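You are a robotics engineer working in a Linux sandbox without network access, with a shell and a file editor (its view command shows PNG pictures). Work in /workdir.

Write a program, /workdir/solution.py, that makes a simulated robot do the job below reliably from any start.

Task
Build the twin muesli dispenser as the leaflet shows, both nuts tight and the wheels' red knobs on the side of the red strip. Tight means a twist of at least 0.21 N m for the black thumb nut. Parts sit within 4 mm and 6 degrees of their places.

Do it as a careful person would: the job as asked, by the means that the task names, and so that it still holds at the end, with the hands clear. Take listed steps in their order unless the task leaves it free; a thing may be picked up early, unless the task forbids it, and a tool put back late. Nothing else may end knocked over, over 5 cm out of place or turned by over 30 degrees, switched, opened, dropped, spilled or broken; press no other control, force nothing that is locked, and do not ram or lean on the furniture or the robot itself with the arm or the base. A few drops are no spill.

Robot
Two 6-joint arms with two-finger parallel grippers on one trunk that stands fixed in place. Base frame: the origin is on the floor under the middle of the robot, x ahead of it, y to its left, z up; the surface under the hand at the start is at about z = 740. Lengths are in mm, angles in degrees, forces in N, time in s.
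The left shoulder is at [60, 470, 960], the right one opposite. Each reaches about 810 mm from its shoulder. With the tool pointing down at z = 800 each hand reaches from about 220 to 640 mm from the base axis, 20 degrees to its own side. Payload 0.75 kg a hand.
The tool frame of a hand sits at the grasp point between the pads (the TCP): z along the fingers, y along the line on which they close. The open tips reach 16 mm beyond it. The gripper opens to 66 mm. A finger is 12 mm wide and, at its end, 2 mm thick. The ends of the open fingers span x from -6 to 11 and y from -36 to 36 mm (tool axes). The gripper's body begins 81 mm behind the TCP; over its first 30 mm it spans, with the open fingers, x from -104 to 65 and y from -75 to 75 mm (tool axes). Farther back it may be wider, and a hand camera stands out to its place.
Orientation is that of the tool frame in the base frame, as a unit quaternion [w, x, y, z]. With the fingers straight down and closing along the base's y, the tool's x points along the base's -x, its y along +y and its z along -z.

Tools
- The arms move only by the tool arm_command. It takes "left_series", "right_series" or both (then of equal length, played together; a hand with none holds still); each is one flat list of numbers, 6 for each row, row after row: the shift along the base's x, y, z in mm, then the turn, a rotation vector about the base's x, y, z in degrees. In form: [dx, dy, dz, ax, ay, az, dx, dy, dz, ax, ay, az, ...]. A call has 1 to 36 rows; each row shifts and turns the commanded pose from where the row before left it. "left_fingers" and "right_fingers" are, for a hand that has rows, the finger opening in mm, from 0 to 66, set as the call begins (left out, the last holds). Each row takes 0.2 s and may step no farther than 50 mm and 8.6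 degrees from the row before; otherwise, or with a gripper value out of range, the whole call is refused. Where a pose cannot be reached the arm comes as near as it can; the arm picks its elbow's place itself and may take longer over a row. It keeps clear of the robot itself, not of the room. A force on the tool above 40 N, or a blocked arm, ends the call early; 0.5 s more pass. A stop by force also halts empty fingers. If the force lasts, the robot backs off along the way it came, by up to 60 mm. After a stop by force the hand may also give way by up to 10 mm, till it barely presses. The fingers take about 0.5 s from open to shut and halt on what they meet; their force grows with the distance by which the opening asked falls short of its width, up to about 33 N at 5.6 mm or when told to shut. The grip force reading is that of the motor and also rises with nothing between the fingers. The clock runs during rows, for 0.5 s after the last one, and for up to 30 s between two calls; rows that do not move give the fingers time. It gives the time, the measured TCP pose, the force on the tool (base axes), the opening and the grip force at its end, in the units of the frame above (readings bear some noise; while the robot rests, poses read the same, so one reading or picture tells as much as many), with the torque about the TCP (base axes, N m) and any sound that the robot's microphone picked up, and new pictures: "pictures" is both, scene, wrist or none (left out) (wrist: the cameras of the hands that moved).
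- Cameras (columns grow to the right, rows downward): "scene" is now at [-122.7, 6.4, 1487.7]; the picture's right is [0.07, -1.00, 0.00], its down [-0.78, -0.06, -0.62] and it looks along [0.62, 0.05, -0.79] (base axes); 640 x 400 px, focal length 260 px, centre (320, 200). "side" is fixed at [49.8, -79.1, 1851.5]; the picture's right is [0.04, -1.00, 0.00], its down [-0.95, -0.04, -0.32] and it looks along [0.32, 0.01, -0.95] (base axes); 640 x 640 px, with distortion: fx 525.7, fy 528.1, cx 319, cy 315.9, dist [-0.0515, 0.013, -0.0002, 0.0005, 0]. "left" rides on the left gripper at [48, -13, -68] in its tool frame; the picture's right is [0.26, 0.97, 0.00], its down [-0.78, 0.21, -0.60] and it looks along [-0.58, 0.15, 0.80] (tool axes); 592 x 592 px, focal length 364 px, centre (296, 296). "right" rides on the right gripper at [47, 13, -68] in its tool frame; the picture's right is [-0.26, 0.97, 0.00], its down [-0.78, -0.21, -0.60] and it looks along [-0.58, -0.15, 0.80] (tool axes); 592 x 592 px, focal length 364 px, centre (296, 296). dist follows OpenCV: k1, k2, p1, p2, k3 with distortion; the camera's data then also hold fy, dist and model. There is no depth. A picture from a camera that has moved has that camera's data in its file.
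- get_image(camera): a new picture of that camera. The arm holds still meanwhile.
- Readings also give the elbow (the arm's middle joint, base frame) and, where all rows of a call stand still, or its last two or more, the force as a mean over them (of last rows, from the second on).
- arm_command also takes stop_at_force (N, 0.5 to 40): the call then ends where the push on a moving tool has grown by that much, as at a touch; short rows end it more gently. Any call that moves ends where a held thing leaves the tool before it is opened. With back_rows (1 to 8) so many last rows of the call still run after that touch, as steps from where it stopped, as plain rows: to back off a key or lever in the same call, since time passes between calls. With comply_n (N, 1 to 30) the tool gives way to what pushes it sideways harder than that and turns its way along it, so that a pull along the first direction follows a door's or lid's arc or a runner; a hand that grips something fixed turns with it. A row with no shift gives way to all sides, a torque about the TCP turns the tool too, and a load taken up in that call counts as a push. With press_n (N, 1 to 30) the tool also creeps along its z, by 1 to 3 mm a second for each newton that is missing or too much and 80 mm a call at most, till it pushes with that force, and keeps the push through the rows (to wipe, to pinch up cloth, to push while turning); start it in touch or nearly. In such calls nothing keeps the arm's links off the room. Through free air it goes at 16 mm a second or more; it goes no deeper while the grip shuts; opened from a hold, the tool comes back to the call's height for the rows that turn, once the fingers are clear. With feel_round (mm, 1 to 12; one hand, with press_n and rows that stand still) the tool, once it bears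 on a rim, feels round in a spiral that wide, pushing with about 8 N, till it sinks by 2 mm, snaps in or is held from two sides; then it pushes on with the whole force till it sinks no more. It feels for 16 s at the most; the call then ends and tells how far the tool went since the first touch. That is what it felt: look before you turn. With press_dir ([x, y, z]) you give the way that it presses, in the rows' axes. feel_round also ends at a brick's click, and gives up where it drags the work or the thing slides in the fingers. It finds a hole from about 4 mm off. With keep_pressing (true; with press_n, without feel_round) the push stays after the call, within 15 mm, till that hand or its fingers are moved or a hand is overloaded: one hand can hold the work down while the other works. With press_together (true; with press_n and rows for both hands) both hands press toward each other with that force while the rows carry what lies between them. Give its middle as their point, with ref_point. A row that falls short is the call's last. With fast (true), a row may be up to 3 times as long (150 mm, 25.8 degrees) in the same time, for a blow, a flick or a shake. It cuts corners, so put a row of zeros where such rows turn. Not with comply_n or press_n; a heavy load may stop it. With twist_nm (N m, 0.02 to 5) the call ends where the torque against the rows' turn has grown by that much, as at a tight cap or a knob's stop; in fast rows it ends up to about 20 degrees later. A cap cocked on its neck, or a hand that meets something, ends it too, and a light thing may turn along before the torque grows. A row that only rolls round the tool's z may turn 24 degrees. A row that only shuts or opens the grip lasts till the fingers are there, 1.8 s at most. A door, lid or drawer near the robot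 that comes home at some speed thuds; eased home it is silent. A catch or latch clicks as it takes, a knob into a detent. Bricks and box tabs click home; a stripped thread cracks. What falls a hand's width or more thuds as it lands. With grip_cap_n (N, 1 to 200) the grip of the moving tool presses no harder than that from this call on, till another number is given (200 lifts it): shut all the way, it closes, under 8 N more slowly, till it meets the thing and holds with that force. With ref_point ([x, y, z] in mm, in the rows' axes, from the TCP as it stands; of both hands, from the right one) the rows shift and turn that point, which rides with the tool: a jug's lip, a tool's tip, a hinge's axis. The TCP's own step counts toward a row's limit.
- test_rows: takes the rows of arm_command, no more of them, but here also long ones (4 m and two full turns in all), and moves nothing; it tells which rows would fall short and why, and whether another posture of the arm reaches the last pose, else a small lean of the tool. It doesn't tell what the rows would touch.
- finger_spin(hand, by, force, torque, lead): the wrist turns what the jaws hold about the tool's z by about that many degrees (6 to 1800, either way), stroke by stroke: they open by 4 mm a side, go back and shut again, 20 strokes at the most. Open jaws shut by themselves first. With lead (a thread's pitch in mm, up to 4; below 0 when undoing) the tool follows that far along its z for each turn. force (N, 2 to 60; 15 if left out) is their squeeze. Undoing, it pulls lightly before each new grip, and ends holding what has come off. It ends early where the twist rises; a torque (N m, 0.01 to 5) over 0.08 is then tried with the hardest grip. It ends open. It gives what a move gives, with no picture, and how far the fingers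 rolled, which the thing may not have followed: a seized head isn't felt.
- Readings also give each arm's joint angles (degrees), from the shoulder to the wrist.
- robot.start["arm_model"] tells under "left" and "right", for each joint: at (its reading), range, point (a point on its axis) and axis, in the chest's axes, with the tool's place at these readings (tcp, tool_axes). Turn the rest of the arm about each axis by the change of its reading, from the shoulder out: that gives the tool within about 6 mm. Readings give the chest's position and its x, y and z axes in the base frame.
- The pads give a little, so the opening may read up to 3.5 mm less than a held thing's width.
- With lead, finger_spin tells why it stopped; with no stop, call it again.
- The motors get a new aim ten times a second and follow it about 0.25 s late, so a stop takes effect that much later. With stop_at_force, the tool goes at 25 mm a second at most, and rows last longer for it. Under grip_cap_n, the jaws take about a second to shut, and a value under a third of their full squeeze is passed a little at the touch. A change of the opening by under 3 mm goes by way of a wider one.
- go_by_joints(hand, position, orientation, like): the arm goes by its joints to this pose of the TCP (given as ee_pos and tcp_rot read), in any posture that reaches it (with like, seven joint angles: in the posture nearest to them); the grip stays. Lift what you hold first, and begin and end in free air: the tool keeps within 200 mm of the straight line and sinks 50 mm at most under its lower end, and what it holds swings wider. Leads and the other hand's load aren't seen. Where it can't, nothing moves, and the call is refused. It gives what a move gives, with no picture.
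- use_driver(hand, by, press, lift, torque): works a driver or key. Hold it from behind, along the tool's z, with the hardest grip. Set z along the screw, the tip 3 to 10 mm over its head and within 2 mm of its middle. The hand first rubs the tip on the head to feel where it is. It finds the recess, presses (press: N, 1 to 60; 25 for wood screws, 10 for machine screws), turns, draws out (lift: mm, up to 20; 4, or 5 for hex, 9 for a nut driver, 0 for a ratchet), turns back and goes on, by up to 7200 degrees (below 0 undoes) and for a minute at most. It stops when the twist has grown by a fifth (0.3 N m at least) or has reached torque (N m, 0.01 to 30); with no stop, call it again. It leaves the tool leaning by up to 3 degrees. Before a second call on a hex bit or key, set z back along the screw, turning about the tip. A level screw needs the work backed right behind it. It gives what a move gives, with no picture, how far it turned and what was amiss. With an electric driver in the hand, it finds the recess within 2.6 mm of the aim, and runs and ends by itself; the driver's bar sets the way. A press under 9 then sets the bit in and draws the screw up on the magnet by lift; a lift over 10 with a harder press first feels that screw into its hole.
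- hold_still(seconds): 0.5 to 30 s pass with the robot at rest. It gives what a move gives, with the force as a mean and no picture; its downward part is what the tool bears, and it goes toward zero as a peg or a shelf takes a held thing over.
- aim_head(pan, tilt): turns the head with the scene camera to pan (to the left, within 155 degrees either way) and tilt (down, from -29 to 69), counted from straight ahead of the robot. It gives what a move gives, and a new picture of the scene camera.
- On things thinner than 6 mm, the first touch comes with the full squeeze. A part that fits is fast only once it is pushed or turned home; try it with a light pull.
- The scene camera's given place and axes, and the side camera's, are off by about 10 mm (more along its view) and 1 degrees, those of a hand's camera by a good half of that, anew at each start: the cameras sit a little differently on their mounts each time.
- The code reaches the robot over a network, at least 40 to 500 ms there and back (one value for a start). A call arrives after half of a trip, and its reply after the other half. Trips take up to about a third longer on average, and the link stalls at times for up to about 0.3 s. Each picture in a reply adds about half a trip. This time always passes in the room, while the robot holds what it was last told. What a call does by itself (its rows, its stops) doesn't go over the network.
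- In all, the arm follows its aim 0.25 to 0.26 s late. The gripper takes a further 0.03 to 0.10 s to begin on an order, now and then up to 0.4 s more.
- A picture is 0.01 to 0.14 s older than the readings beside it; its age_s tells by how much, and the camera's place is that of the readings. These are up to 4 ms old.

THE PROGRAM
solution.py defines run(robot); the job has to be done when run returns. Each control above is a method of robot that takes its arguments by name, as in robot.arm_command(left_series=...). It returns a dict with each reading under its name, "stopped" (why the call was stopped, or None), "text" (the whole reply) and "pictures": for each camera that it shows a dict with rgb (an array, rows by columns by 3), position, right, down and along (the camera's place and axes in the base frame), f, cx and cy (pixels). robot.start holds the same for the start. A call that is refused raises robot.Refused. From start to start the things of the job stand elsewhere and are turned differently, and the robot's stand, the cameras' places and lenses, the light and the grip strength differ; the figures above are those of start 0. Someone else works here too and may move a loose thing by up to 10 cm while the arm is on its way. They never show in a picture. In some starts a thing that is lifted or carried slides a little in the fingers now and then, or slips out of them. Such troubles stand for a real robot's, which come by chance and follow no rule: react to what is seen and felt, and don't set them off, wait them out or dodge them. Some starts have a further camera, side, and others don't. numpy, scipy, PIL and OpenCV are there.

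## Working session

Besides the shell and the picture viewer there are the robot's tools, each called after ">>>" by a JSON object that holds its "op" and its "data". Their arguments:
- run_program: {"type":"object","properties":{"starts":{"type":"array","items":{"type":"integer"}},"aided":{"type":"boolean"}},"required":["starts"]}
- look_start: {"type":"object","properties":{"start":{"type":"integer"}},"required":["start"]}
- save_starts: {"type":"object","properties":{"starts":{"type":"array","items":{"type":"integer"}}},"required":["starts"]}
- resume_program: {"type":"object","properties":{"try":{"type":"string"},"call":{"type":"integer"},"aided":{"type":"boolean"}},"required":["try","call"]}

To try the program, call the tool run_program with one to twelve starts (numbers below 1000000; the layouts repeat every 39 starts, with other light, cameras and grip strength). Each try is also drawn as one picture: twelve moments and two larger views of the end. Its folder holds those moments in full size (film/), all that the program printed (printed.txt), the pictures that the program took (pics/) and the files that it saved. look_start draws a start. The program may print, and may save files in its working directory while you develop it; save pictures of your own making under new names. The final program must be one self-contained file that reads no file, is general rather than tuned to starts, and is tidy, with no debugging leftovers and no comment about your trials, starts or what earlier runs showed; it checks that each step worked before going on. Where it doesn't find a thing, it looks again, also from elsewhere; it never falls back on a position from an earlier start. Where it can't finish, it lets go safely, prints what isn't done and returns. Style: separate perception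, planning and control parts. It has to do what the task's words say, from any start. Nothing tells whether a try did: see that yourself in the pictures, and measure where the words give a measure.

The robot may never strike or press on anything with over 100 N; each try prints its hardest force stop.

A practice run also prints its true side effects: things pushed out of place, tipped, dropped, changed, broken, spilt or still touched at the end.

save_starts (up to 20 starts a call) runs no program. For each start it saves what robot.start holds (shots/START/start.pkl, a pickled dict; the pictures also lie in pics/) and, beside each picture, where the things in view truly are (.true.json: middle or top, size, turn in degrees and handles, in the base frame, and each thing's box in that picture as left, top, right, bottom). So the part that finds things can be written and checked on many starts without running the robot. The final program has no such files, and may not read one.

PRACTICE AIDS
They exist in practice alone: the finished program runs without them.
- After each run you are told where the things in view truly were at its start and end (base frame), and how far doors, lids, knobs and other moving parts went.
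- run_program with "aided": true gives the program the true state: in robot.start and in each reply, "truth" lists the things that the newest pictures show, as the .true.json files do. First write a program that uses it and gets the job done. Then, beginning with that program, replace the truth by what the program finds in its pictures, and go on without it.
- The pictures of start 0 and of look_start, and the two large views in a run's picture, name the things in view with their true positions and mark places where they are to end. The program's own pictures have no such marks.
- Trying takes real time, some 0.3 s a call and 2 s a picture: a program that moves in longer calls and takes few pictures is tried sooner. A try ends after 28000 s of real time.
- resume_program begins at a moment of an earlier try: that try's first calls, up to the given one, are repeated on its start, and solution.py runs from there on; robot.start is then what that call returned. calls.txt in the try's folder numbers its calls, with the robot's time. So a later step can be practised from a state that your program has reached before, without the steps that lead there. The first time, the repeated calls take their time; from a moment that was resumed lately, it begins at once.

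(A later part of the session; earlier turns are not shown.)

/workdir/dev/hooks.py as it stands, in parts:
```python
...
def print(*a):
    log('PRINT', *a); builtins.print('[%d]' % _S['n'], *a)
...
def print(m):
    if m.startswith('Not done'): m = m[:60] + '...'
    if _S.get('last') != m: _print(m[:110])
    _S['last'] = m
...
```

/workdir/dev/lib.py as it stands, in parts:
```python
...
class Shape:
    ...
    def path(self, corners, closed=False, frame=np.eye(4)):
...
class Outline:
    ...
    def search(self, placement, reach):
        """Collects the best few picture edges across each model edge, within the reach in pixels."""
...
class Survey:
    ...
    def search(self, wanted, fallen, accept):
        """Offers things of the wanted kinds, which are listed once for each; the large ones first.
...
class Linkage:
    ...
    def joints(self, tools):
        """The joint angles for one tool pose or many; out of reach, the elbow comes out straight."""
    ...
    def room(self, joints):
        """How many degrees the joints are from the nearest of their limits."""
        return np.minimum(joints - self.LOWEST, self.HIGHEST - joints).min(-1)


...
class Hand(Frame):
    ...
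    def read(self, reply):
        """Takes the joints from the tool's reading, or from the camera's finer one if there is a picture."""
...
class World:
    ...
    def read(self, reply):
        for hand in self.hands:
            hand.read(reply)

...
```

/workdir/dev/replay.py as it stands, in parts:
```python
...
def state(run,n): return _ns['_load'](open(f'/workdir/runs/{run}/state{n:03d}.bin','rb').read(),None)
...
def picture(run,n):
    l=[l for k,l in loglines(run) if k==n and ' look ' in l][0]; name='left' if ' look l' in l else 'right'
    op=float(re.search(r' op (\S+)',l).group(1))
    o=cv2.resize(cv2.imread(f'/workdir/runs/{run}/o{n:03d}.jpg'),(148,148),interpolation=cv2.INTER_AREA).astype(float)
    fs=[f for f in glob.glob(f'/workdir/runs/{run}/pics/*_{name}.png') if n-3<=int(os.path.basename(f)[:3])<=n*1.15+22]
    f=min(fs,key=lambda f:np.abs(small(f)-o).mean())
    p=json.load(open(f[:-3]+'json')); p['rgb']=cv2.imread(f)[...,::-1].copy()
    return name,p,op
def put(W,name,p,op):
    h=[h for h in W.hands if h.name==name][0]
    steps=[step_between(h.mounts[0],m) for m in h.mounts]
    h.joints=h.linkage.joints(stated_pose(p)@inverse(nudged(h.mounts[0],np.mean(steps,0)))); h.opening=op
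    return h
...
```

View /workdir/runs/017_start11/film.png

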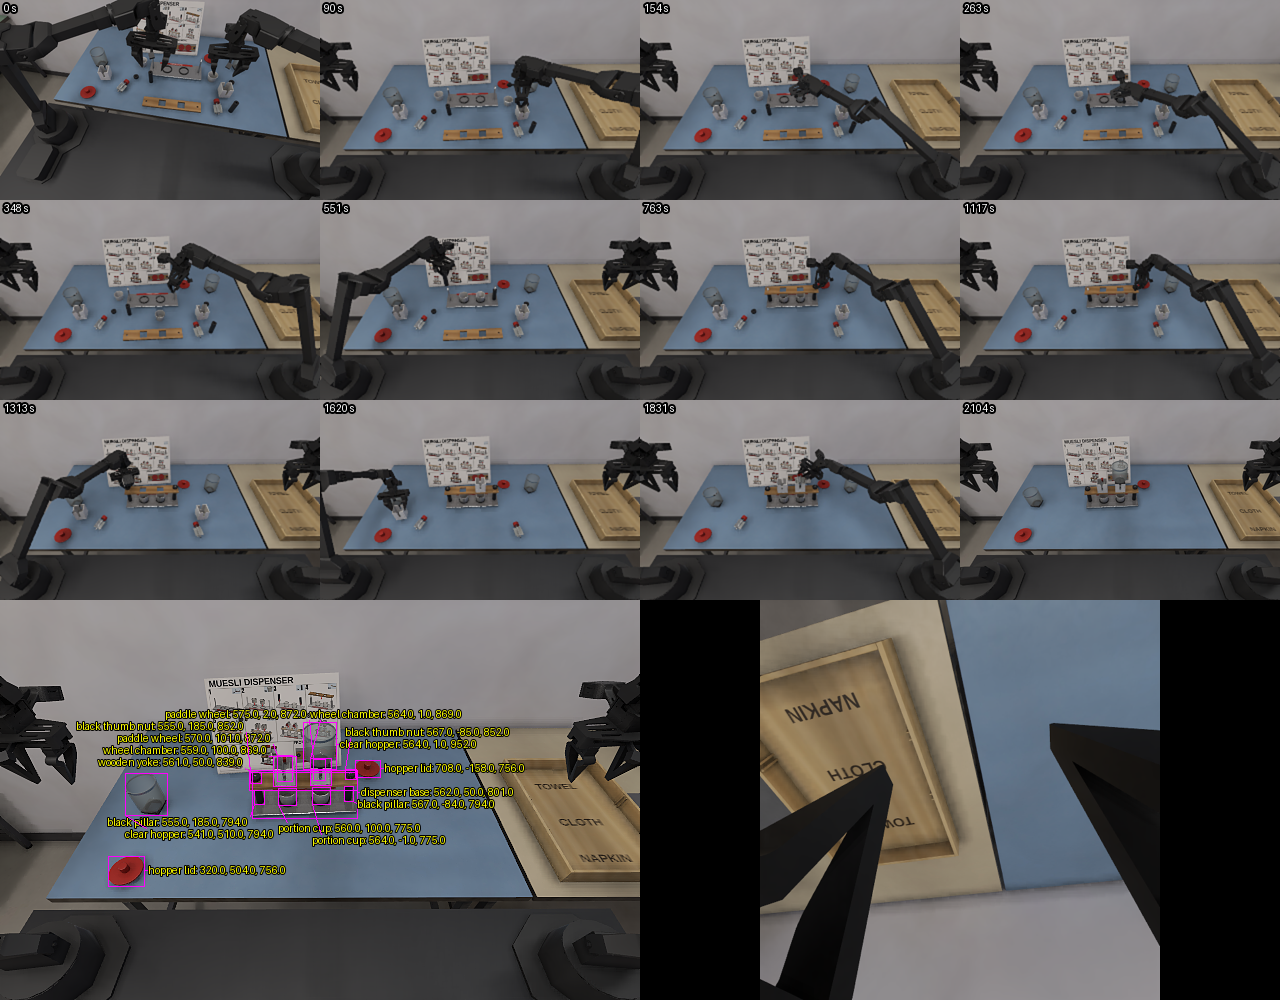

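```bash
cd /workdir; cat src/35_linkage.py; sed -n 1,174p src/50_grips.py
```

```text
# ---------------------------------------------------------------------------
# Kinematics
# ---------------------------------------------------------------------------

class Linkage:
    """An arm's six joints: waist, shoulder, elbow, forearm roll, wrist pitch and wrist roll."""

    UPPER_ARM, FOREARM, TOOL = np.array([59.55, 0.0, 300.0]), 300.0, 199.75
    STRAIGHT_ELBOW = heading((UPPER_ARM[2], UPPER_ARM[0]))
    LOWEST = np.array([-100.0, -90.0, STRAIGHT_ELBOW + 12, -120.0, 10.0, -171.0])
    HIGHEST = np.array([100.0, 69.0, 165.0, 120.0, 122.0, 171.0])

    def __init__(self, side):
        """The side is 1 for the right arm and -1 for the left."""
        self.shoulder = np.array([60.0, -470.0 * side, 960.0])
        self.senses = np.array([side, 1, 1, side, 1, side])

    def links(self, joints):
        """The tool's pose, and a point and the direction of each joint's axis."""
        point, rotation, points, axes = self.shoulder, np.eye(3), [], []
        offsets = {2: self.UPPER_ARM, 3: self.FOREARM * UP}
        for k, (axis, angle) in enumerate(zip((2, 1, 1, 2, 1, 2), joints)):
            if k in offsets:
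                point = point + rotation @ offsets[k]
            rotation = rotation @ about(axis, angle)
            points.append(point)
            axes.append(rotation[:, axis])
        return pose(point + self.TOOL * rotation[:, 2], rotation), np.array(points), np.array(axes)

    def tool(self, joints):
        return self.links(joints)[0]

    def jacobian(self, joints):
        tool, points, axes = self.links(joints)
        return np.c_[np.radians(np.cross(axes, tool[:3, 3] - points)), axes].T

    def loads(self, joints):
        """Roughly, the torque of the links' weight about each joint, in N m."""
        tool, points, axes = self.links(joints)
        centres = np.array([points[1] + points[2], points[2] + points[3], 1.2 * points[3] + 0.8 * tool[:3, 3]]) / 2
        weights = np.array([7.8, 6.9, 7.8]) * (np.arange(6)[:, None] <= np.array([1, 2, 5]))
        moments = (weights[..., None] * (centres - points[:, None])).sum(1)
        return (np.cross(moments, -UP) * axes).sum(1) / 1000

    def joints(self, tools):
        """The joint angles for one tool pose or many; out of reach, the elbow comes out straight."""
        wrist = tools[..., :3, 3] - self.TOOL * tools[..., :3, 2] - self.shoulder
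        waist = np.arctan2(wrist[..., 1], wrist[..., 0])
        out, upper = np.hypot(wrist[..., 0], wrist[..., 1]), np.linalg.norm(self.UPPER_ARM)
        cosine = (out ** 2 + wrist[..., 2] ** 2 - upper ** 2 - self.FOREARM ** 2) / (2 * upper * self.FOREARM)
        bend = np.arccos(np.clip(cosine, -1, 1))
        rise = np.arctan2(out, wrist[..., 2])
        rise = rise - np.arctan2(self.FOREARM * np.sin(bend), upper + self.FOREARM * np.cos(bend))
        forearm = Rotation.from_euler("ZY", np.stack([waist, rise + bend], -1).reshape(-1, 2)).as_matrix()
        hand = np.swapaxes(forearm.reshape(tools[..., :3, :3].shape), -1, -2) @ tools[..., :3, :3]
        angles = np.stack([waist, rise, bend, np.arctan2(hand[..., 1, 2], hand[..., 0, 2]),
                           np.arccos(np.clip(hand[..., 2, 2], -1, 1)),
                           np.arctan2(hand[..., 2, 1], -hand[..., 2, 0])], -1)
        return np.degrees(angles) + self.STRAIGHT_ELBOW * np.array([0, -1, 1, 0, 0, 0])

    def room(self, joints):
        """How many degrees the joints are from the nearest of their limits."""
        return np.minimum(joints - self.LOWEST, self.HIGHEST - joints).min(-1)


# ---------------------------------------------------------------------------
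# Planning: the leaflet's steps, and the ways to hold each part
# ---------------------------------------------------------------------------

NUT_SEAT, THREAD_PITCH, THREAD_LENGTH = 103.8, 1.25, 7.5


@dataclass(eq=False)
class Step:
    """A step of the leaflet: a kind of part, what it sits on, and its places along and above the base.

    The gates are the heights over its place at which the part may catch, at its guiding points.
    """
    kind: Kind
    support: Kind
    offsets: tuple
    height: float
    gates: list
    play: float
    guides: list

    def spreads(self):
        """How far a seated part may be shifted and turned from its place, along the base's axes."""
        if self.kind is WHEEL:
            return 0.8, 1.8, 0.4, 0.5, 60, 1.5
        if self.kind is NUT:
            return 0.3, 0.3, 3.0, 2.0, 2.0, 60
        return self.play, self.play, 0.3, 0.4, 0.4, 2.5 if self.kind.period else 60


STEPS = [
    Step(CUP, BASE, pair(50), 13.8, [5.1], 1.5, [(0, 0, 0)]),
    Step(PILLAR, BASE, pair(135), 13.8, [108.2], 0.5, [(0, 0, 0), (0, 0, 40)]),
    Step(YOKE, BASE, (0,), 93.8, [28.2, 10.0], 0.7, [(-135, 0, 0), (135, 0, 0)]),
    Step(NUT, BASE, pair(135), NUT_SEAT + THREAD_LENGTH, [18.2 - THREAD_LENGTH], 0.3, [(0, 0, 0), (0, 0, 15)]),
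    Step(CHAMBER, YOKE, pair(50), 91.5, [12.3], 1.3, [(-17, -17, 0), (17, 17, 0)]),
    Step(WHEEL, CHAMBER, pair(50), 131.3, [55.2], 1.5, [(0, -26, 0), (0, 26, 0)]),
    Step(HOPPER, CHAMBER, pair(50), 157.4, [8.1], 1.3, [(-23, -23, 0), (23, 23, 0)]),
    Step(LID, HOPPER, pair(50), 257.3, [8.1], 3.0, [(0, 0, 0)]),
]


@dataclass(eq=False)
class Goal:
    """Where a part is to go, after any of some turns: a pose on its support, or on the table if it has none."""
    local: np.ndarray
    turns: list
    step: Step = None
    support: Thing = None

    def placement(self):
        return self.local if self.support is None else self.support.placement() @ self.local

    def entry(self):
        return self.step.gates[0] if self.step else 0.0


@dataclass(eq=False)
class Place:
    """A place in the dispenser, and the part that was put there."""
    step: Step
    offset: float
    part: Thing = None
    tight: bool = False

    def __str__(self):
        return f"the {self.step.kind.name} at {self.offset:+} mm along the base"

    def local(self):
        return pose((self.offset, 0, self.step.height - self.tight * THREAD_LENGTH))

    def filled(self):
        return self.part is not None and isinstance(self.part.parent, Thing)

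    def done(self):
        return self.filled() and (self.tight or self.step.kind is not NUT)


class Agenda:
    """The dispenser's places in the leaflet's order."""

    def __init__(self, world):
        self.world = world
        self.places = [Place(step, offset) for step in STEPS for offset in step.offsets]

    def undone(self):
        return [place for place in self.places if not place.done()]

    def fill(self, place, part):
        for other in self.places:
            if other.part is part:
                other.part, other.tight = None, False
        place.part, place.tight = part, False

    def goal(self, place):
        step = place.step
        turns = [spun(1, angle) for angle in range(0, 360, 15)] if step.kind is WHEEL else step.kind.twins
        for below in self.places:
            if below.step.kind is step.support and below.offset in (0, place.offset) and below.filled():
                return Goal(inverse(below.local()) @ place.local(), turns, step, below.part)
        return Goal(place.local(), turns, step, self.world.base)

    def part_for(self, place, taken=()):
        """The loose part that was meant for a place, else the one that lies farthest towards its side."""
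        base = inverse(self.world.base.placement())
        loose = [thing for thing in self.world.all(place.step.kind)
                 if thing.located and thing.parent is None and thing not in taken]
        if place.part in loose:
            return place.part
        return max(loose, key=lambda thing: place.offset * carry(base, thing.centre())[0], default=None)


DOWN = np.diag([-1.0, 1.0, -1.0])
FROM_ABOVE = (0, 10, 20, 30, 35, 40, 45, 50, 60, -10, -20, -30, -40, -50)
FROM_BELOW = (-60, 70, -70, 90, -90, 110, -110, 125, -125, 135, -135, 150, -150, 180)
ALL_ROUND = FROM_ABOVE + FROM_BELOW


@dataclass(eq=False)
class Grip:
    """The tool's pose in a part's frame, the part's width there and the opening that passes over it.

    With a drop, the part is let go so far above its place, and slides down the rest of the way.
    A skew grip turns the part as the fingers close; the swing is that motion, in the part's frame.
    """
    tool: np.ndarray
    width: float
    opening: float
    cost: float
    drop: float
    swing: np.ndarray

    def passes(self, shape):
        """Whether the open hand is clear of the part."""
        part = shape, np.eye(4)
        return (gap_between((jaws_shape(self.opening), self.tool), part, 1) >= 1
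                and gap_between((gripper_shape(1), self.tool), part, 4) >= 4)


def grips(point, yaws, width, opening, cost=0.0, tilts=FROM_ABOVE, best_tilt=10, drop=0.0, skew=0.0,
          frame=np.eye(4), pad=PAD):
    """Grips with the pads at this point, tilted about the line on which they close."""
    swing = pose(point, about(2, skew)) @ pose(np.negative(point))
    return [Grip(frame @ pose(point, about(2, yaw + skew) @ about(1, -tilt) @ DOWN) @ pose(-pad), width, opening,
                 cost + min(((tilt - best_tilt) / (40 if tilt > best_tilt else 25)) ** 2, 6), drop, swing)
            for yaw in yaws for tilt in tilts]


GRIPS = {
    CUP: grips((0, 0, 28), [0], 52.5, 66, tilts=ALL_ROUND),
    PILLAR: grips((0, 0, 64), [0], 23.6, 44, tilts=ALL_ROUND),
    YOKE: [grip for x in range(-60, 61, 20) for grip in grips((x, 0, 8.5), [0], 57.6, 66, abs(x) / 10)]
    + grips((0, 0, 8.5), [90], 62.6, 66, 8),
    NUT: grips((0, 0, 11.5), [0], 29.4, 48, best_tilt=0) + grips((0, 0, 8.5), [0], 29.4, 48, 2, FROM_BELOW),
    CHAMBER: grips((0, 0, 58), [90], 55.8, 66, 0, ALL_ROUND) + grips((-16, 0, 58), [0], 55.8, 66, 2.5, ALL_ROUND)
    + [grip for skew in (0, 15, -15, 30, -30)
       for grip in grips((26.2, 0, 67), pair(90), 3.3, 30, 12 + abs(skew) / 10, (0, 30, 40, 50), skew=skew)],
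    WHEEL: [grip for roll in range(0, 60, 15) for drop in (0, 15)
            for grip in grips((0, -46, 0), pair(90), 29.0, 46, drop / 5, drop=drop, frame=spun(1, roll))]
    + [grip for y in (-10, 12) for grip in grips((0, y, 0), pair(90), 42.0, 58, 8)],
    HOPPER: [grip for angle in range(0, 90, 15)
             for grip in grips((0, 39.5, 97), (0, 180), 4.2, 26, frame=spun(2, angle))]
    + grips((0, 0, 7), [0], 56, 66, 6, FROM_BELOW),
    LID: grips((0, 0, 22), [0], 20.8, 42),
}
TWISTING_GRIPS = grips((0, 0, 10.5), [0], 29.4, 46, tilts=(0, 8, -8, 16, -16, 24, -24, 32, 40), best_tilt=0,
                       pad=PAD - (2.5, 0, 0))


@functools.cache
def grips_for(kind):
    return [grip for grip in GRIPS[kind] if grip.passes(kind.shape)]
```

```bash
cd /workdir/dev; export OMP_NUM_THREADS=1; cat > ../tmp/q11.py <<'E'
from replay import *
J=state('017_start11',421); W=J.world
for n in (429,430,449,450,451,452,453,455,456,457,458,459,460,462,463,481,482,483,484,485):
    name,p,op=picture('017_start11',n); h=put(W,name,p,op); print(n,name,h.joints.round(1),h.linkage.room(h.joints).round(1))
J=state('017_start11',12) if os.path.exists('/workdir/runs/017_start11/state012.bin') else J
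for n in (33,34,36,40,41,42,44,45,47):
    try:
        name,p,op=picture('017_start11',n); h=put(W,name,p,op); print(n,name,h.joints.round(1),h.linkage.room(h.joints).round(1))
    except Exception as e: print(n,e)
E
PYTHONPATH=.:$PYTHONPATH python ../tmp/q11.py; sed -n 14,36p ../runs/017_start11/log.txt | cut -c1-200
```

```text
429 right [33.6 66.9 11.2 25.7 63.1 36.4] -12.0
430 right [33.8 60.1 24.5 28.  55.6 32.2] 1.2
449 right [34.1 59.9 24.  26.5 56.  36. ] 0.7
450 right [34.1 59.1 28.1 26.9 52.7 34.8] 4.8
451 right [34.  58.5 29.9 27.8 50.7 33.3] 6.7
452 right [34.2 59.3 26.7 26.5 53.1 35. ] 3.4
453 right [34.2 59.4 27.5 26.6 52.8 34.7] 4.2
455 right [34.2 58.8 30.6 27.8 50.1 33. ] 7.3
456 right [34.1 58.3 35.6 30.2 44.6 30. ] 10.7
457 right [34.6 55.5 38.4 28.4 43.4 31.6] 13.5
458 right [34.7 55.8 40.4 29.2 41.  30.3] 13.2
459 right [34.6 55.2 42.5 31.3 38.1 27.8] 13.8
460 right [34.8 54.8 39.  28.2 42.5 32. ] 14.2
462 right [34.7 55.6 40.6 29.3 41.1 30.3] 13.4
463 right [34.4 55.9 41.7 31.7 38.2 28.6] 13.1
481 right [34.1 59.6 24.4 26.6 55.5 35.3] 1.2
482 right [33.8 59.2 27.  27.7 53.2 33.9] 3.8
483 right [33.9 60.7 25.3 27.6 54.  34. ] 2.1
484 right [33.9 59.5 30.4 28.9 50.6 32.1] 7.2
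485 right [33.8 60.6 34.4 31.4 46.5 28.5] 8.4
33 right [ 45.6  68.1  31.1 -12.8  53.6  32.3] 0.9
34 right [ 45.6  66.8  31.7 -12.3  54.7  32. ] 2.2
36 right [ 45.6  67.7  30.7 -12.8  54.1  32.6] 1.3
40 right [ 45.9  65.6  37.1 -15.1  48.3  35.1] 3.4
41 right [ 45.9  65.   37.4 -14.8  49.3  34.7] 4.0
42 right [ 46.2  62.3  43.2 -19.2  43.4  38. ] 6.7
44 right [ 46.1  63.7  41.6 -19.2  43.   38.2] 5.3
45 right [ 46.2  62.5  42.6 -18.5  43.9  37.5] 6.5
47 right [ 46.3  63.1  43.1 -19.6  42.4  38.5] 5.9
[18 130s]  look r cup 0.73/191/4 lid 0.87/166/1 nut 0.83/71/1 bas 0.81/66/0 hop 0.93/45/0  F[ 2.  1. -1.] op 65.7  0.7s
[18 130s] PICK cup right [ 537.6 -165.   761.1] lean 0 tilt 30 drop 0.0 q [ 40.1  34.8  89.7 -31.7  36.8  66.6]
[19 134s]  look r cup 0.70/191/2 lid 0.87/168/0 bas 0.76/40/0 nut 0.75/40/1 hop 0.95/44/1  togo[ 15.2  -0.5 -23.5  -0.3   0.1   0.1] F[-1. -1. -1.] op 65.7  0.7s
[20 137s]  look r cup 0.64/180/3 lid 0.84/147/1 bas 0.69/26/0 hop 0.98/19/0  togo[-0.9  0.3 -1.4 -0.1  0.1  0.1] F[ 2.  1. -1.] op 65.7  0.7s
[21 140s]  look r cup 0.63/179/5 lid 0.85/140/2 bas 0.70/24/0 hop 1.03/15/0  togo[ 0.1 -0.  -0.3 -0.1 -0.2 -0.1] F[-1. -1. -2.] op 65.7  0.4s
[23 145s]  look r *cup 0.49/140/3 lid 0.86/36/1 bas 0.81/57/1 hop 1.08/46/2 nut 0.73/17/2  inhand[ 0.1  0.1  1.   0.1 -2.7 -0.1] F[-3. -3. -1.] op 52.6  1.7s
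[24 154s]  look r bas 0.89/159/24 lid 0.70/34/0  off[-2.8  1.2 16.4 -0.5  0.4  0.5] inhand[ 0.1  0.1  1.   0.1 -2.7 -0.1] F[ 9. 10. -4.] op 52.6  2.0s
[25 158s]  look r WIDE(0.30) bas 0.87/157/19 lid 0.55/35/9  off[ 1.5 -2.4 13.2  0.1 -0.2 -0.2] inhand[ 0.1  0.1  1.   0.1 -2.7 -0.1] F[ 9.  9. -2.] op 52.6  1.4s
[26 161s]  look r WIDE(0.44) *cup 0.57/135/1  off[ 0.   0.4 22.4  0.1  1.1 -0.1] inhand[ 0.3  0.2 -1.4  0.2 -1.1 -0.2] F[-5. -7.  0.] op 52.6  2.0s
[27 166s]  look r *cup 0.58/135/0 bas 0.87/106/28 lid 0.73/20/6  off[-1.5 -1.9  3.  -0.3  0.2 -0.1] inhand[ 0.4  0.2 -1.5  0.2 -1.2 -0.2] F[12. 12. -3.] op 52.6  1.9s
[28 170s]  look r *cup 0.56/135/0 bas 0.88/153/7 lid 0.71/31/0  off[ 0.3  0.8 11.9 -0.2  0.1  0.2] inhand[ 0.4  0.2 -1.5  0.2 -1.1 -0.2] F[ 3.  3. -2.] op 52.6  1.2s
[29 174s]  look r WIDE(0.48) *cup 0.56/134/0  off[ 1.5  2.5 10.7 -0.1  0.9  0.4] inhand[ 0.8  0.2 -1.9 -0.1  0.5 -1.1] F[-8. -9.  1.] op 52.6  2.1s
[29 174s]   PRESS cup to -1.9  -> h 10.7 [10.7]
[30 179s]  look r *cup 0.56/136/0 bas 0.87/179/5 lid 0.70/37/0  off[ 0.6  1.6 16.5  0.4 -0.3 -0.4] inhand[ 0.7  0.2 -1.8 -0.1  0.4 -1. ] F[-6. -7. -1.] op 52.6  1.3s
[31 182s]  look r *cup 0.55/136/0 bas 0.89/132/2 lid 0.78/24/1  off[-0.8 -0.3  5.1 -0.3  0.2  0.2] inhand[ 0.7  0.2 -1.8 -0.1  0.4 -1. ] F[-3. -3. -2.] op 52.6  1.1s
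[33 194s]  look r bas 0.87/138/1 lid 0.80/25/0  off[ 1.9  1.   4.   0.2 -0.4  0.2] inhand[ 0.7  0.2 -1.8 -0.1  0.4 -1. ] F[7. 7. 2.] op 52.6  1.4s
[33 194s]   PRESS cup to -1.9 circles -> h 4.0 [4.]
[34 198s]  look r bas 0.89/164/4 lid 0.69/33/0  off[-0.4 -0.1 12.9  0.1  0.2  0.1] inhand[ 0.7  0.2 -1.8 -0.1  0.4 -1. ] F[-2. -2. -2.] op 52.2  1.1s
[36 212s]  look r *cup 0.46/133/13 bas 0.87/165/18 lid 0.71/31/2  off[ 1.8  1.7 10.4  0.2  0.3 -0.1] inhand[ 0.5  0.2 -2.  -0.1  1.4 -1.1] F[-11. -10.   1.] op 52.2  1.3s
[36 212s]   PRESS cup to -1.9 circles -> h 10.4 [10.4]
[37 216s]  look r WIDE(0.47) *cup 0.56/133/0 bas 0.87/173/6 lid 0.66/39/0  off[ 1.6 -1.1 14.2 -0.6  0.7 -0.2] inhand[ 0.9  0.2 -2.1  0.1  2.7 -1.2] F[ 8.  7. -1.] op 52.2  1.3s
[38 219s]  look r *cup 0.59/133/0 bas 0.88/167/4 lid 0.74/33/0  off[ 0.8 -0.4 10.4  0.   0.   0.1] inhand[ 0.9  0.2 -2.1  0.1  2.7 -1.2] F[ 8.  8. -2.] op 52.2  1.3s
[40 231s]  look r bas 0.86/145/1 lid 0.80/24/0  off[ 1.3  1.2  2.7  0.2 -0.3 -0. ] inhand[ 0.9  0.2 -2.1  0.1  2.7 -1.2] F[2. 3. 1.] op 52.2  1.4s
```

```bash
cd /workdir; for f in runs/01[2-7]_start*/log.txt; do python - "$f" <<'E'
import sys,re
f=sys.argv[1]; L=open(f).read().split('\n'); last=None; k=0; out=[]
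for i,l in enumerate(L):
    if ' PICK ' in l: last=l; k+=1
    if ('left the tool' in l and 'TEXT' in l) or 'lost its load' in l or 'not seen in the hand' in l:
        t=[x for x in L[i:i+40] if 'TRUE' in x]
        kind=last.split()[3] if last else '?'
        tr=re.findall(r"\('([^']*)', (\[[^\]]*\]), ([-\d.]+), ([-\d.]+)\)",t[0]) if t else []
        out.append('%s pick#%d %s %s row %s -> %s'%(l.split()[0],k,kind,'HAND' if 'not seen' in l else 'LOST' if 'lost its' in l else '',(re.search(r'row (\d+)',l) or [0,''])[1],[(c,tl) for n,c,y,tl in tr if kind in n]))
if out: print(f.split('/')[1],'|',' ; '.join(out)[:330])
E
done
```

```text
013_start1 | [1380 pick#6 nut  row 24 -> []
013_start22 | [292 pick#6 nut  row 22 -> [] ; [341 pick#6 nut  row 27 -> [] ; [373 pick#6 nut  row 25 -> [] ; [402 pick#6 nut  row 22 -> [] ; [430 pick#6 nut  row 11 -> [] ; [515 pick#6 nut  row 11 -> [] ; [524 pick#6 nut  row 8 -> [] ; [555 pick#6 nut  row 12 -> [] ; [572 pick#6 nut  row 8 -> [] ; [583 pick#6 nut  row 8 -> [] ; [596 pick#6 n
013_start3 | [661 pick#6 nut  row 16 -> [] ; [717 pick#6 nut  row 19 -> [] ; [1528 pick#6 nut  row 17 -> []
013_start6 | [73 pick#5 yoke  row 15 -> [('[382.0, 37.0, 745.0]', '180')] ; [421 pick#8 nut  row 6 -> [] ; [653 pick#8 nut  row 5 -> [] ; [688 pick#8 nut  row 5 -> [] ; [739 pick#8 nut  row 26 -> [] ; [773 pick#8 nut  row 31 -> [] ; [785 pick#8 nut  row 27 -> [] ; [885 pick#8 nut  row 24 -> [] ; [899 pick#8 nut  row 29 -> [] ; [934 pick#8 nu
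014_start1 | [426 pick#15 lid HAND row  -> []
014_start16 | [330 pick#11 wheel  row 6 -> [('[450.0, 18.0, 872.0]', '27'), ('[433.0, -245.0, 758.0]', '0')]
014_start20 | [43 pick#3 pillar  row 8 -> [('[333.0, 342.0, 780.0]', '0'), ('[580.0, -115.0, 780.0]', '0')]
016_start15 | [32 pick#2 chamber HAND row  -> [('[475.0, 327.0, 777.0]', '0'), ('[621.0, -209.0, 777.0]', '0')]
016_start25 | [325 pick#9 chamber  row 8 -> [('[343.0, 509.0, 777.0]', '0'), ('[598.0, -60.0, 777.0]', '0')] ; [340 pick#10 chamber  row 15 -> [('[428.0, 298.0, 775.0]', '67'), ('[598.0, -60.0, 777.0]', '0')] ; [417 pick#15 wheel  row 12 -> [('[470.0, 163.0, 872.0]', '27'), ('[356.0, -18.0, 758.0]', '60')]
017_start17 | [45 pick#3 wheel  row 34 -> [('[501.0, 347.0, 758.0]', '0'), ('[644.0, -552.0, 758.0]', '60')]
017_start27 | [90 pick#6 yoke  row 8 -> [('[354.0, 43.0, 745.0]', '0')]
```

```bash
cd /workdir; python tmp/mont.py tmp/m.png 3 runs/017_start11/o023.jpg runs/017_start11/o025.jpg runs/017_start11/o027.jpg runs/017_start11/o042.jpg runs/017_start11/o456.jpg runs/017_start11/o459.jpg; cat tmp/mont.py; sed -n 80,271p src/30_edges.py
```

```text
import sys,cv2,numpy as np
out=sys.argv[1];cols=int(sys.argv[2]);fs=sys.argv[3:]
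ims=[]
for f in fs:
    im=cv2.imread(f); 
    c=np.zeros((592,592,3),np.uint8)
    if im.shape[1]>592: im=cv2.resize(im,None,fx=592/im.shape[1],fy=592/im.shape[1],interpolation=cv2.INTER_AREA)
    c[:im.shape[0],:im.shape[1]]=im[:592]
    cv2.putText(c,f.split('/')[-1][:-4],(5,585),0,.6,(0,255,255),1);ims.append(c)
while len(ims)%cols: ims.append(ims[0]*0)
cv2.imwrite(out,np.vstack([np.hstack(ims[i:i+cols]) for i in range(0,len(ims),cols)]))
                sharp = (strength * along ** 6).astype(np.float32)
                soft = cv2.GaussianBlur(cv2.dilate(sharp, disc(slack)), (0, 0), 0.5 + 0.7 * slack)
                maps.append(soft - 0.6 * cv2.blur(soft, (31, 31)))
            self._responses[slack] = np.array(maps)
        return self._responses[slack]


def disc(radius):
    return cv2.getStructuringElement(cv2.MORPH_ELLIPSE, (2 * radius + 1, 2 * radius + 1))


def cast_rays(rays, bodies, margin=0.0):
    """Distance and material of what each of the camera's rays meets first among (shape, pose) pairs."""
    depth, material = np.full(len(rays), np.inf), np.full(len(rays), UNKNOWN)
    for shape, placement in bodies:
        found, kind = shape.cast(inverse(placement)[:3, 3], rays @ placement[:3, :3], margin)
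        nearer = found < depth
        depth[nearer], material[nearer] = found[nearer], kind[nearer]
    return depth, material


def image_normals(view, points, tangents):
    along = unit(view.project(points + 0.1 * tangents) - view.project(points))
    return np.c_[-along[:, 1], along[:, 0]]


class Outline:
    """The edges of one thing that should show in a view, and the picture's edges near them."""

    def __init__(self, view, shape, placement, others=(), behind=UNKNOWN, gap=3.0):
        self.view = view
        points, tangents = shape.edges(inverse(placement)[:3, 3])
        seen, directions = carry(placement, points), tangents @ placement[:3, :3].T
        pixels = view.project(seen)
        length = np.linalg.norm(view.project(seen + shape.spacing * directions) - pixels, axis=1)
        share = np.minimum(length / gap, 1.0)
        keep = np.diff(np.r_[0, np.floor(np.cumsum(share) + 1e-6)]) > 0
        keep = np.nonzero(keep & (seen[:, 2] > 15) & view.shows(pixels))[0]
        distance = np.linalg.norm(seen[keep], axis=1)
        rays = seen[keep] / distance[:, None]
        free = cast_rays(rays, [(shape, placement)], -0.25)[0] > distance - 1.0
        free &= cast_rays(rays, others, 0.5)[0] > distance - 4.0
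        keep = keep[free]
        self.points, self.tangents = points[keep], tangents[keep]
        normals = image_normals(view, seen[keep], directions[keep])
        sides = np.vstack([pixels[keep] - 2 * normals, pixels[keep] + 2 * normals])
        materials = cast_rays(view.rays(sides), [(shape, placement), *others])[1].reshape(2, -1)
        before, after = LOOKS[np.where(materials == UNKNOWN, behind, materials)]
        self.expected = np.clip((after[:, :3] - before[:, :3]) / np.hypot(after[:, 3:], before[:, 3:]), -2, 2) / 2
        self.weights = np.where((materials[0] == materials[1]) & (materials[0] != UNKNOWN), 0.6, 1.0)

    def __len__(self):
        return len(self.points)

    def match(self, placements, slack):
        """How well the edges lie on the picture's at each of many poses."""
        seen = np.einsum("kij,nj->kni", placements[:, :3, :3], self.points) + placements[:, None, :3, 3]
        middle = placements[len(placements) // 2]
        normals = image_normals(self.view, carry(middle, self.points), self.tangents @ middle[:3, :3].T)
        bins = np.rint(np.arctan2(normals[:, 1], normals[:, 0]) * 8 / np.pi).astype(int) % 8
        pixels = np.clip(np.rint(self.view.project(seen)), 0, self.view.size - 1).astype(int)
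        return self.view.responses(slack)[bins, pixels[..., 1], pixels[..., 0]] @ self.weights / self.weights.sum()

    def search(self, placement, reach):
        """Collects the best few picture edges across each model edge, within the reach in pixels."""
        seen = carry(placement, self.points)
        self.origins = self.view.project(seen)
        self.normals = image_normals(self.view, seen, self.tangents @ placement[:3, :3].T)
        offsets = np.arange(-reach - 2, reach + 3.0)
        line = self.origins[:, None] + offsets[:, None] * self.normals[:, None]
        sideways = (self.normals[:, ::-1] * (1, -1))[:, None]
        profile = sum(self.view.colours(line + k * sideways) for k in (-1.2, 0, 1.2)) / 3
        raw = (profile[:, 2:] - profile[:, :-2]) / 2
        steps = colour_steps(raw, cv2.blur(profile, (7, 1))[:, 1:-1]) * CHANNEL_GAINS
        size = np.linalg.norm(steps, axis=-1)
        against = (np.maximum(-steps * self.expected[:, None], 0) * np.abs(steps)).sum(-1) / (size ** 2 + 1e-9)
        slope = np.sqrt((raw ** 2).sum(-1) + 2 * (raw[..., 2] - raw[..., 0]) ** 2)
        left, top, right = slope[:, :-2], slope[:, 1:-1], slope[:, 2:]
        quality = (size ** 2 / (size ** 2 + 0.03 ** 2) * (1 - against) ** 3)[:, 1:-1]
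        quality *= (top > left) & (top >= right) & self.view.shows(line[:, 2:-2], 1)
        places = offsets[2:-2] + np.clip(0.5 * (left - right) / np.minimum(left - 2 * top + right, -1e-6), -0.5, 0.5)
        best = np.argsort(-quality, axis=1)[:, :5]
        self.offsets, self.quality = np.take_along_axis(places, best, 1), np.take_along_axis(quality, best, 1)

    def misfit(self, placement, spread):
        """Each edge's distance to its likeliest picture edge, a weight, and the distance's slope by the pose."""
        seen = carry(placement, self.points)
        moved = ((self.view.project(seen) - self.origins) * self.normals).sum(1)
        gaps = self.offsets - moved[:, None]
        likely = self.quality * np.exp(-0.5 * (gaps / spread) ** 2)
        rows, pick = np.arange(len(gaps)), likely.argmax(1)
        z = seen[:, 2:]
        slope = np.c_[self.normals, -(self.normals * seen[:, :2] / z).sum(1)] * self.view.focal / z
        jacobian = np.c_[slope, np.radians(np.cross(seen - placement[:3, 3], slope))]
        return gaps[rows, pick], likely[rows, pick] * self.weights, jacobian

    def support(self, placement):
        """The share of the edges that lie on an edge of the picture: of all, and of those across each direction."""
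        _, matched, jacobian = self.misfit(placement, 1.2)
        slopes = unit(jacobian[:, :3])
        found, wanted = ((slopes.T * weights) @ slopes + 2 * np.eye(3) for weights in (matched, self.weights))
        weakest = np.linalg.eigvals(np.linalg.solve(wanted, found)).real.min()
        return min(matched.sum() / self.weights.sum(), 1.12 * weakest)


@dataclass
class Sighting:
    """A thing's pose in a camera's frame, with the information and the remaining pull of the picture's edges."""
    placement: np.ndarray
    information: np.ndarray
    pull: np.ndarray
    support: float = 1.0
    edges: int = 0
    surprise: float = 0.0


def settle(outline, placement, expected, prior, spreads):
    """Moves a pose onto the picture's edges, trusting ever closer ones only."""
    for spread in spreads:
        outline.search(placement, int(2.5 * spread) + 1)
        for _ in range(3):
            gaps, weights, jacobian = outline.misfit(placement, spread)
            weighted = jacobian.T * weights / max(spread, 1.2) ** 2
            pull = weighted @ gaps - prior @ step_between(expected, placement)
            placement = nudged(placement, np.linalg.solve(weighted @ jacobian + prior, pull))
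    return placement


def likely_poses(outline, expected, covariance, count):
    """Tries a grid of poses over the doubt; gives the best few distinct ones, and the grid's step in pixels."""
    outline.search(expected, 1)
    jacobian = outline.misfit(expected, 1.0)[2]
    root = np.linalg.cholesky(covariance)
    motions, directions = np.linalg.eigh(root.T @ jacobian.T @ jacobian @ root / len(outline))
    motions = np.sqrt(np.maximum(motions, 1e-9))
    if motions.max() < 0.8:
        return [expected], 1
    for slack in 1, 2, 3, 5, 8, 12:
        halves = np.floor(3.2 * motions / (1.1 * slack) + 0.35).astype(int)
        if np.prod(2 * halves + 1.0) <= 40000:
            break
    cells = np.indices(2 * halves + 1).reshape(6, -1).T - halves
    scaled = cells * 1.1 * slack / motions
    near = (scaled ** 2).sum(1) < 3.6 ** 2
    cells, scaled = cells[near], scaled[near]
    steps = scaled @ (root @ directions).T
    poses = np.tile(expected, (len(steps), 1, 1))
    poses[:, :3, :3] = turn(steps[:, 3:]) @ expected[:3, :3]
    poses[:, :3, 3] += steps[:, :3]
    scores = outline.match(poses, slack) - 0.003 * (scaled ** 2).sum(1)
    best = []
    while len(best) < count and scores.max() > -np.inf:
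        best.append(scores.argmax())
        scores[np.abs(cells - cells[best[-1]]).max(1) <= 1] = -np.inf
    return poses[best], slack


def sight(view, shape, expected, covariance, others=(), behind=UNKNOWN, tries=4):
    """Looks for a thing within the doubt about its expected pose. None if too little of it is in view."""
    outline = Outline(view, shape, expected, others, behind, gap=5.0)
    if len(outline) < 10:
        return None
    covariance = covariance + 1e-6 * np.eye(6)
    prior = np.linalg.inv(covariance)
    starts, slack = likely_poses(outline, expected, covariance, tries)

    def surprise(placement):
        step = step_between(expected, placement)
        return step @ prior @ step

    def merit(start):
        local = outline if slack < 3 else Outline(view, shape, start, others, behind, gap=5.0)
        if len(local) < 10:
            return -1.0, start
        placement = settle(local, start, expected, prior, [s for s in (8, 5, 3, 2, 1.3) if s <= slack + 1.5])
        return local.support(placement) - 0.006 * surprise(placement), placement

    placement = max(map(merit, starts), key=lambda found: found[0])[1]
    outline = Outline(view, shape, placement, others, behind)
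    if len(outline) < 12:
        return None
    placement = settle(outline, placement, expected, prior, (1.5, 1.0))
    gaps, weights, jacobian = outline.misfit(placement, 1.0)
    weighted = jacobian.T * weights / 1.2 ** 2
    towards = carry(placement, outline.points).mean(0)
    floor = block_diag(np.outer(towards, towards) * 0.004 ** 2 + 0.15 ** 2 * np.eye(3), 0.15 ** 2 * np.eye(3))
    floor = lever(placement[:3, 3] - towards) @ floor @ lever(placement[:3, 3] - towards).T
    damping = np.linalg.inv(np.eye(6) + weighted @ jacobian @ floor)
    return Sighting(placement, damping @ weighted @ jacobian, damping @ weighted @ gaps,
                    outline.support(placement), len(outline), surprise(placement))
```

View /workdir/tmp/m.png

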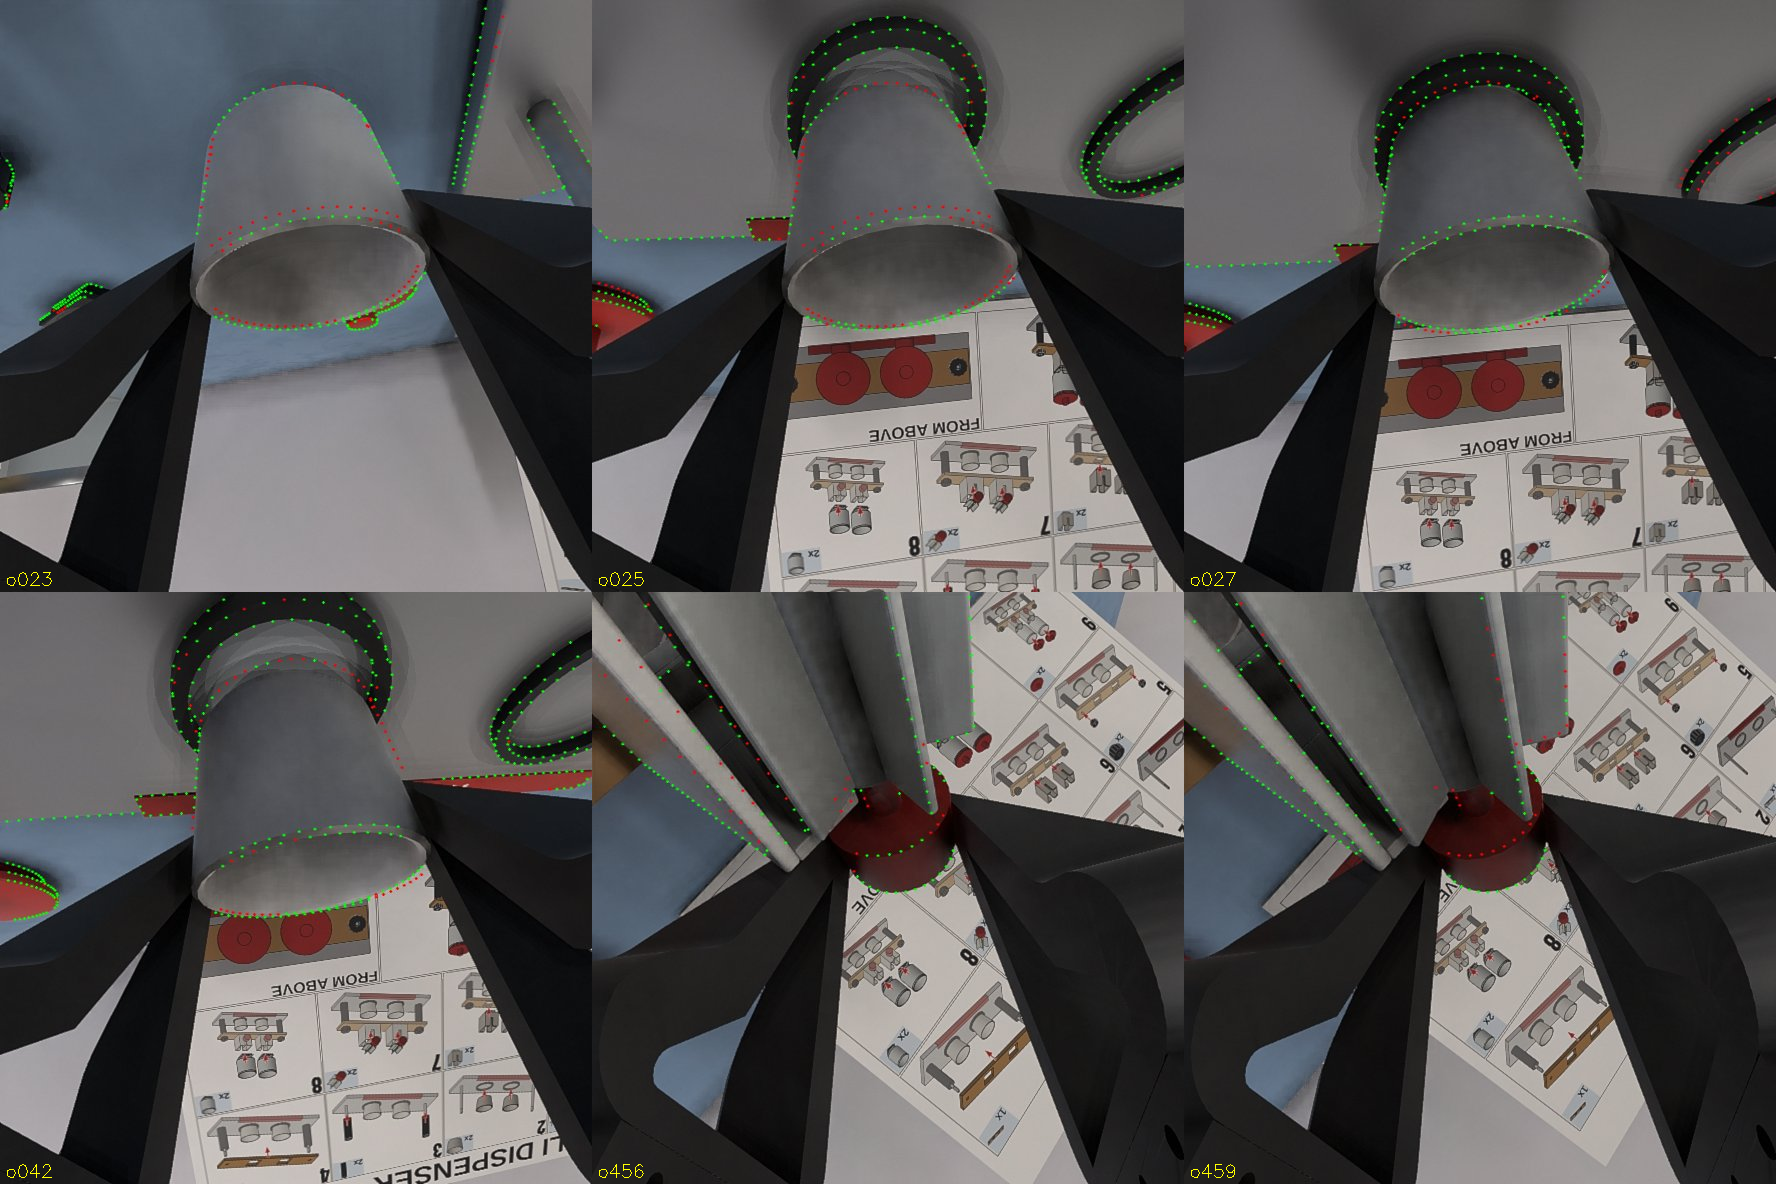

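```bash
cd /workdir; grep -n "def cup_shape" -A12 src/25_parts.py; grep -n "def drum" -A32 src/20_shape.py; grep -n "def edges" -A22 src/20_shape.py; for f in runs/01[67]_start*/log.txt; do awk -v f=$f '/PICK cup/{t=$0; sub(/.*tilt /,"",t); sub(/ .*/,"",t); w=1} w&&/\*cup/{s=$0; sub(/.*\*cup /,"",s); sub(/\/.*/,"",s); printf "%s:%s ", t, s; w=0}' $f; done; echo
```

```text
35:def cup_shape():
36-    shape = Shape()
37-    shape.drum((22.8, 28.0), (0, 42), WHITE, bore=(20.2, 25.4))
38-    shape.drum((21.8, 21.8), (0, 2.5), WHITE, outline=False)
39-    for radius, z in (22.8, 0), (28.0, 42), (25.4, 42):
40-        shape.circle(radius, z)
41-    return shape.finish()
42-
43-
44-def pillar_shape():
45-    shape = Shape()
46-    shape.drum((11.8, 11.8), (0, 80), BLACK)
47-    for radius, z in itertools.product((11.8, 4.3), (0, 80)):
39:    def drum(self, radii, heights, material, bore=None, frame=np.eye(4), outline=True):
40-        """A cylinder or cone along z, hollow if the radii of a bore are given."""
41-        count = 16
42-        angles = np.linspace(0, 2 * np.pi, count + 1)
43-
44-        def rim(radius, z):
45-            return carry(frame, np.c_[radius * np.cos(angles), radius * np.sin(angles), np.full(count + 1, z)])
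46-
47-        outer = [rim(r, z) for r, z in zip(radii, heights)]
48-        if bore is None:
49-            self.solid(np.vstack(outer), material)
50-        else:
51-            inner = [rim(r / math.cos(np.pi / count), z) for r, z in zip(bore, heights)]
52-            for k in range(count):
53-                self.solid(np.vstack([ring[k:k + 2] for ring in outer + inner]), material)
54-        if outline:
55-            self.cones.append((frame, radii, heights))
56-
57-    def path(self, corners, closed=False, frame=np.eye(4)):
58-        corners = carry(frame, corners)
59-        if closed:
60-            corners = np.vstack([corners, corners[:1]])
61-        for a, b in zip(corners, corners[1:]):
62-            count = max(1, int(np.linalg.norm(b - a) / self.spacing))
63-            shares = (np.arange(count)[:, None] + 0.5) / count
64-            self._add(a + shares * (b - a), np.tile(unit(b - a), (count, 1)))
65-
66-    def rectangle(self, xs, ys, z):
67-        self.path([(xs[0], ys[0], z), (xs[1], ys[0], z), (xs[1], ys[1], z), (xs[0], ys[1], z)], closed=True)
68-
69-    def uprights(self, xs, ys, zs):
70-        for x, y in itertools.product(xs, ys):
71-            self.path([(x, y, zs[0]), (x, y, zs[1])])
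96:    def edges(self, eye):
97-        """Points and tangents of the fixed edges, and of the round sides' outlines as seen from the eye."""
98-        points, tangents = [self.points], [self.tangents]
99-        for frame, (r0, r1), (z0, z1) in self.cones:
100-            x, y, z = carry(inverse(frame), eye)
101-            share = (r0 + (r1 - r0) * (z - z0) / (z1 - z0)) / max(math.hypot(x, y), 1e-6)
102-            if abs(share) > 0.95:
103-                continue
104-            count = max(1, int((z1 - z0) / self.spacing))
105-            for angle in math.atan2(y, x) + math.acos(share) * np.array([-1, 1]):
106-                c, s = math.cos(angle), math.sin(angle)
107-                a, b = carry(frame, [(r0 * c, r0 * s, z0), (r1 * c, r1 * s, z1)])
108-                points.append(a + (np.arange(count)[:, None] + 0.5) / count * (b - a))
109-                tangents.append(np.tile(unit(b - a), (count, 1)))
110-        return np.vstack(points), np.vstack(tangents)
111-
112-    def cast(self, eye, rays, margin=0.0, tinted=False):
113-        """Distance and material of the first opaque solid along each unit ray, the solids grown by the margin.
114-
115-        If tinted, a clear solid counts where there is no opaque one.
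116-        """
117-        depth, material = np.full(len(rays), np.inf), np.full(len(rays), UNKNOWN)
118-        towards = self.middle - eye
30:0.62 20:0.59 10:0.76 20:0.63 10:0.67 20:0.66 20:0.57 20:0.66 10:0.72 20:0.58 10:0.73 20:0.60 20:0.64 10:0.72 0:0.76 20:0.62 0:0.76 30:0.66 10:0.71 10:0.67 20:0.64 10:0.64 10:0.72 20:0.66 30:0.49 30:0.47 20:0.60 10:0.76 20:0.52 20:0.54 20:0.65 10:0.72 20:0.60 20:0.58 10:0.69 10:0.66 10:0.54 10:0.62 0:0.62 20:0.62 10:0.73 10:0.68 20:0.64 10:0.69 10:0.70 10:0.70 10:0.53 30:0.57 0:0.65 
```

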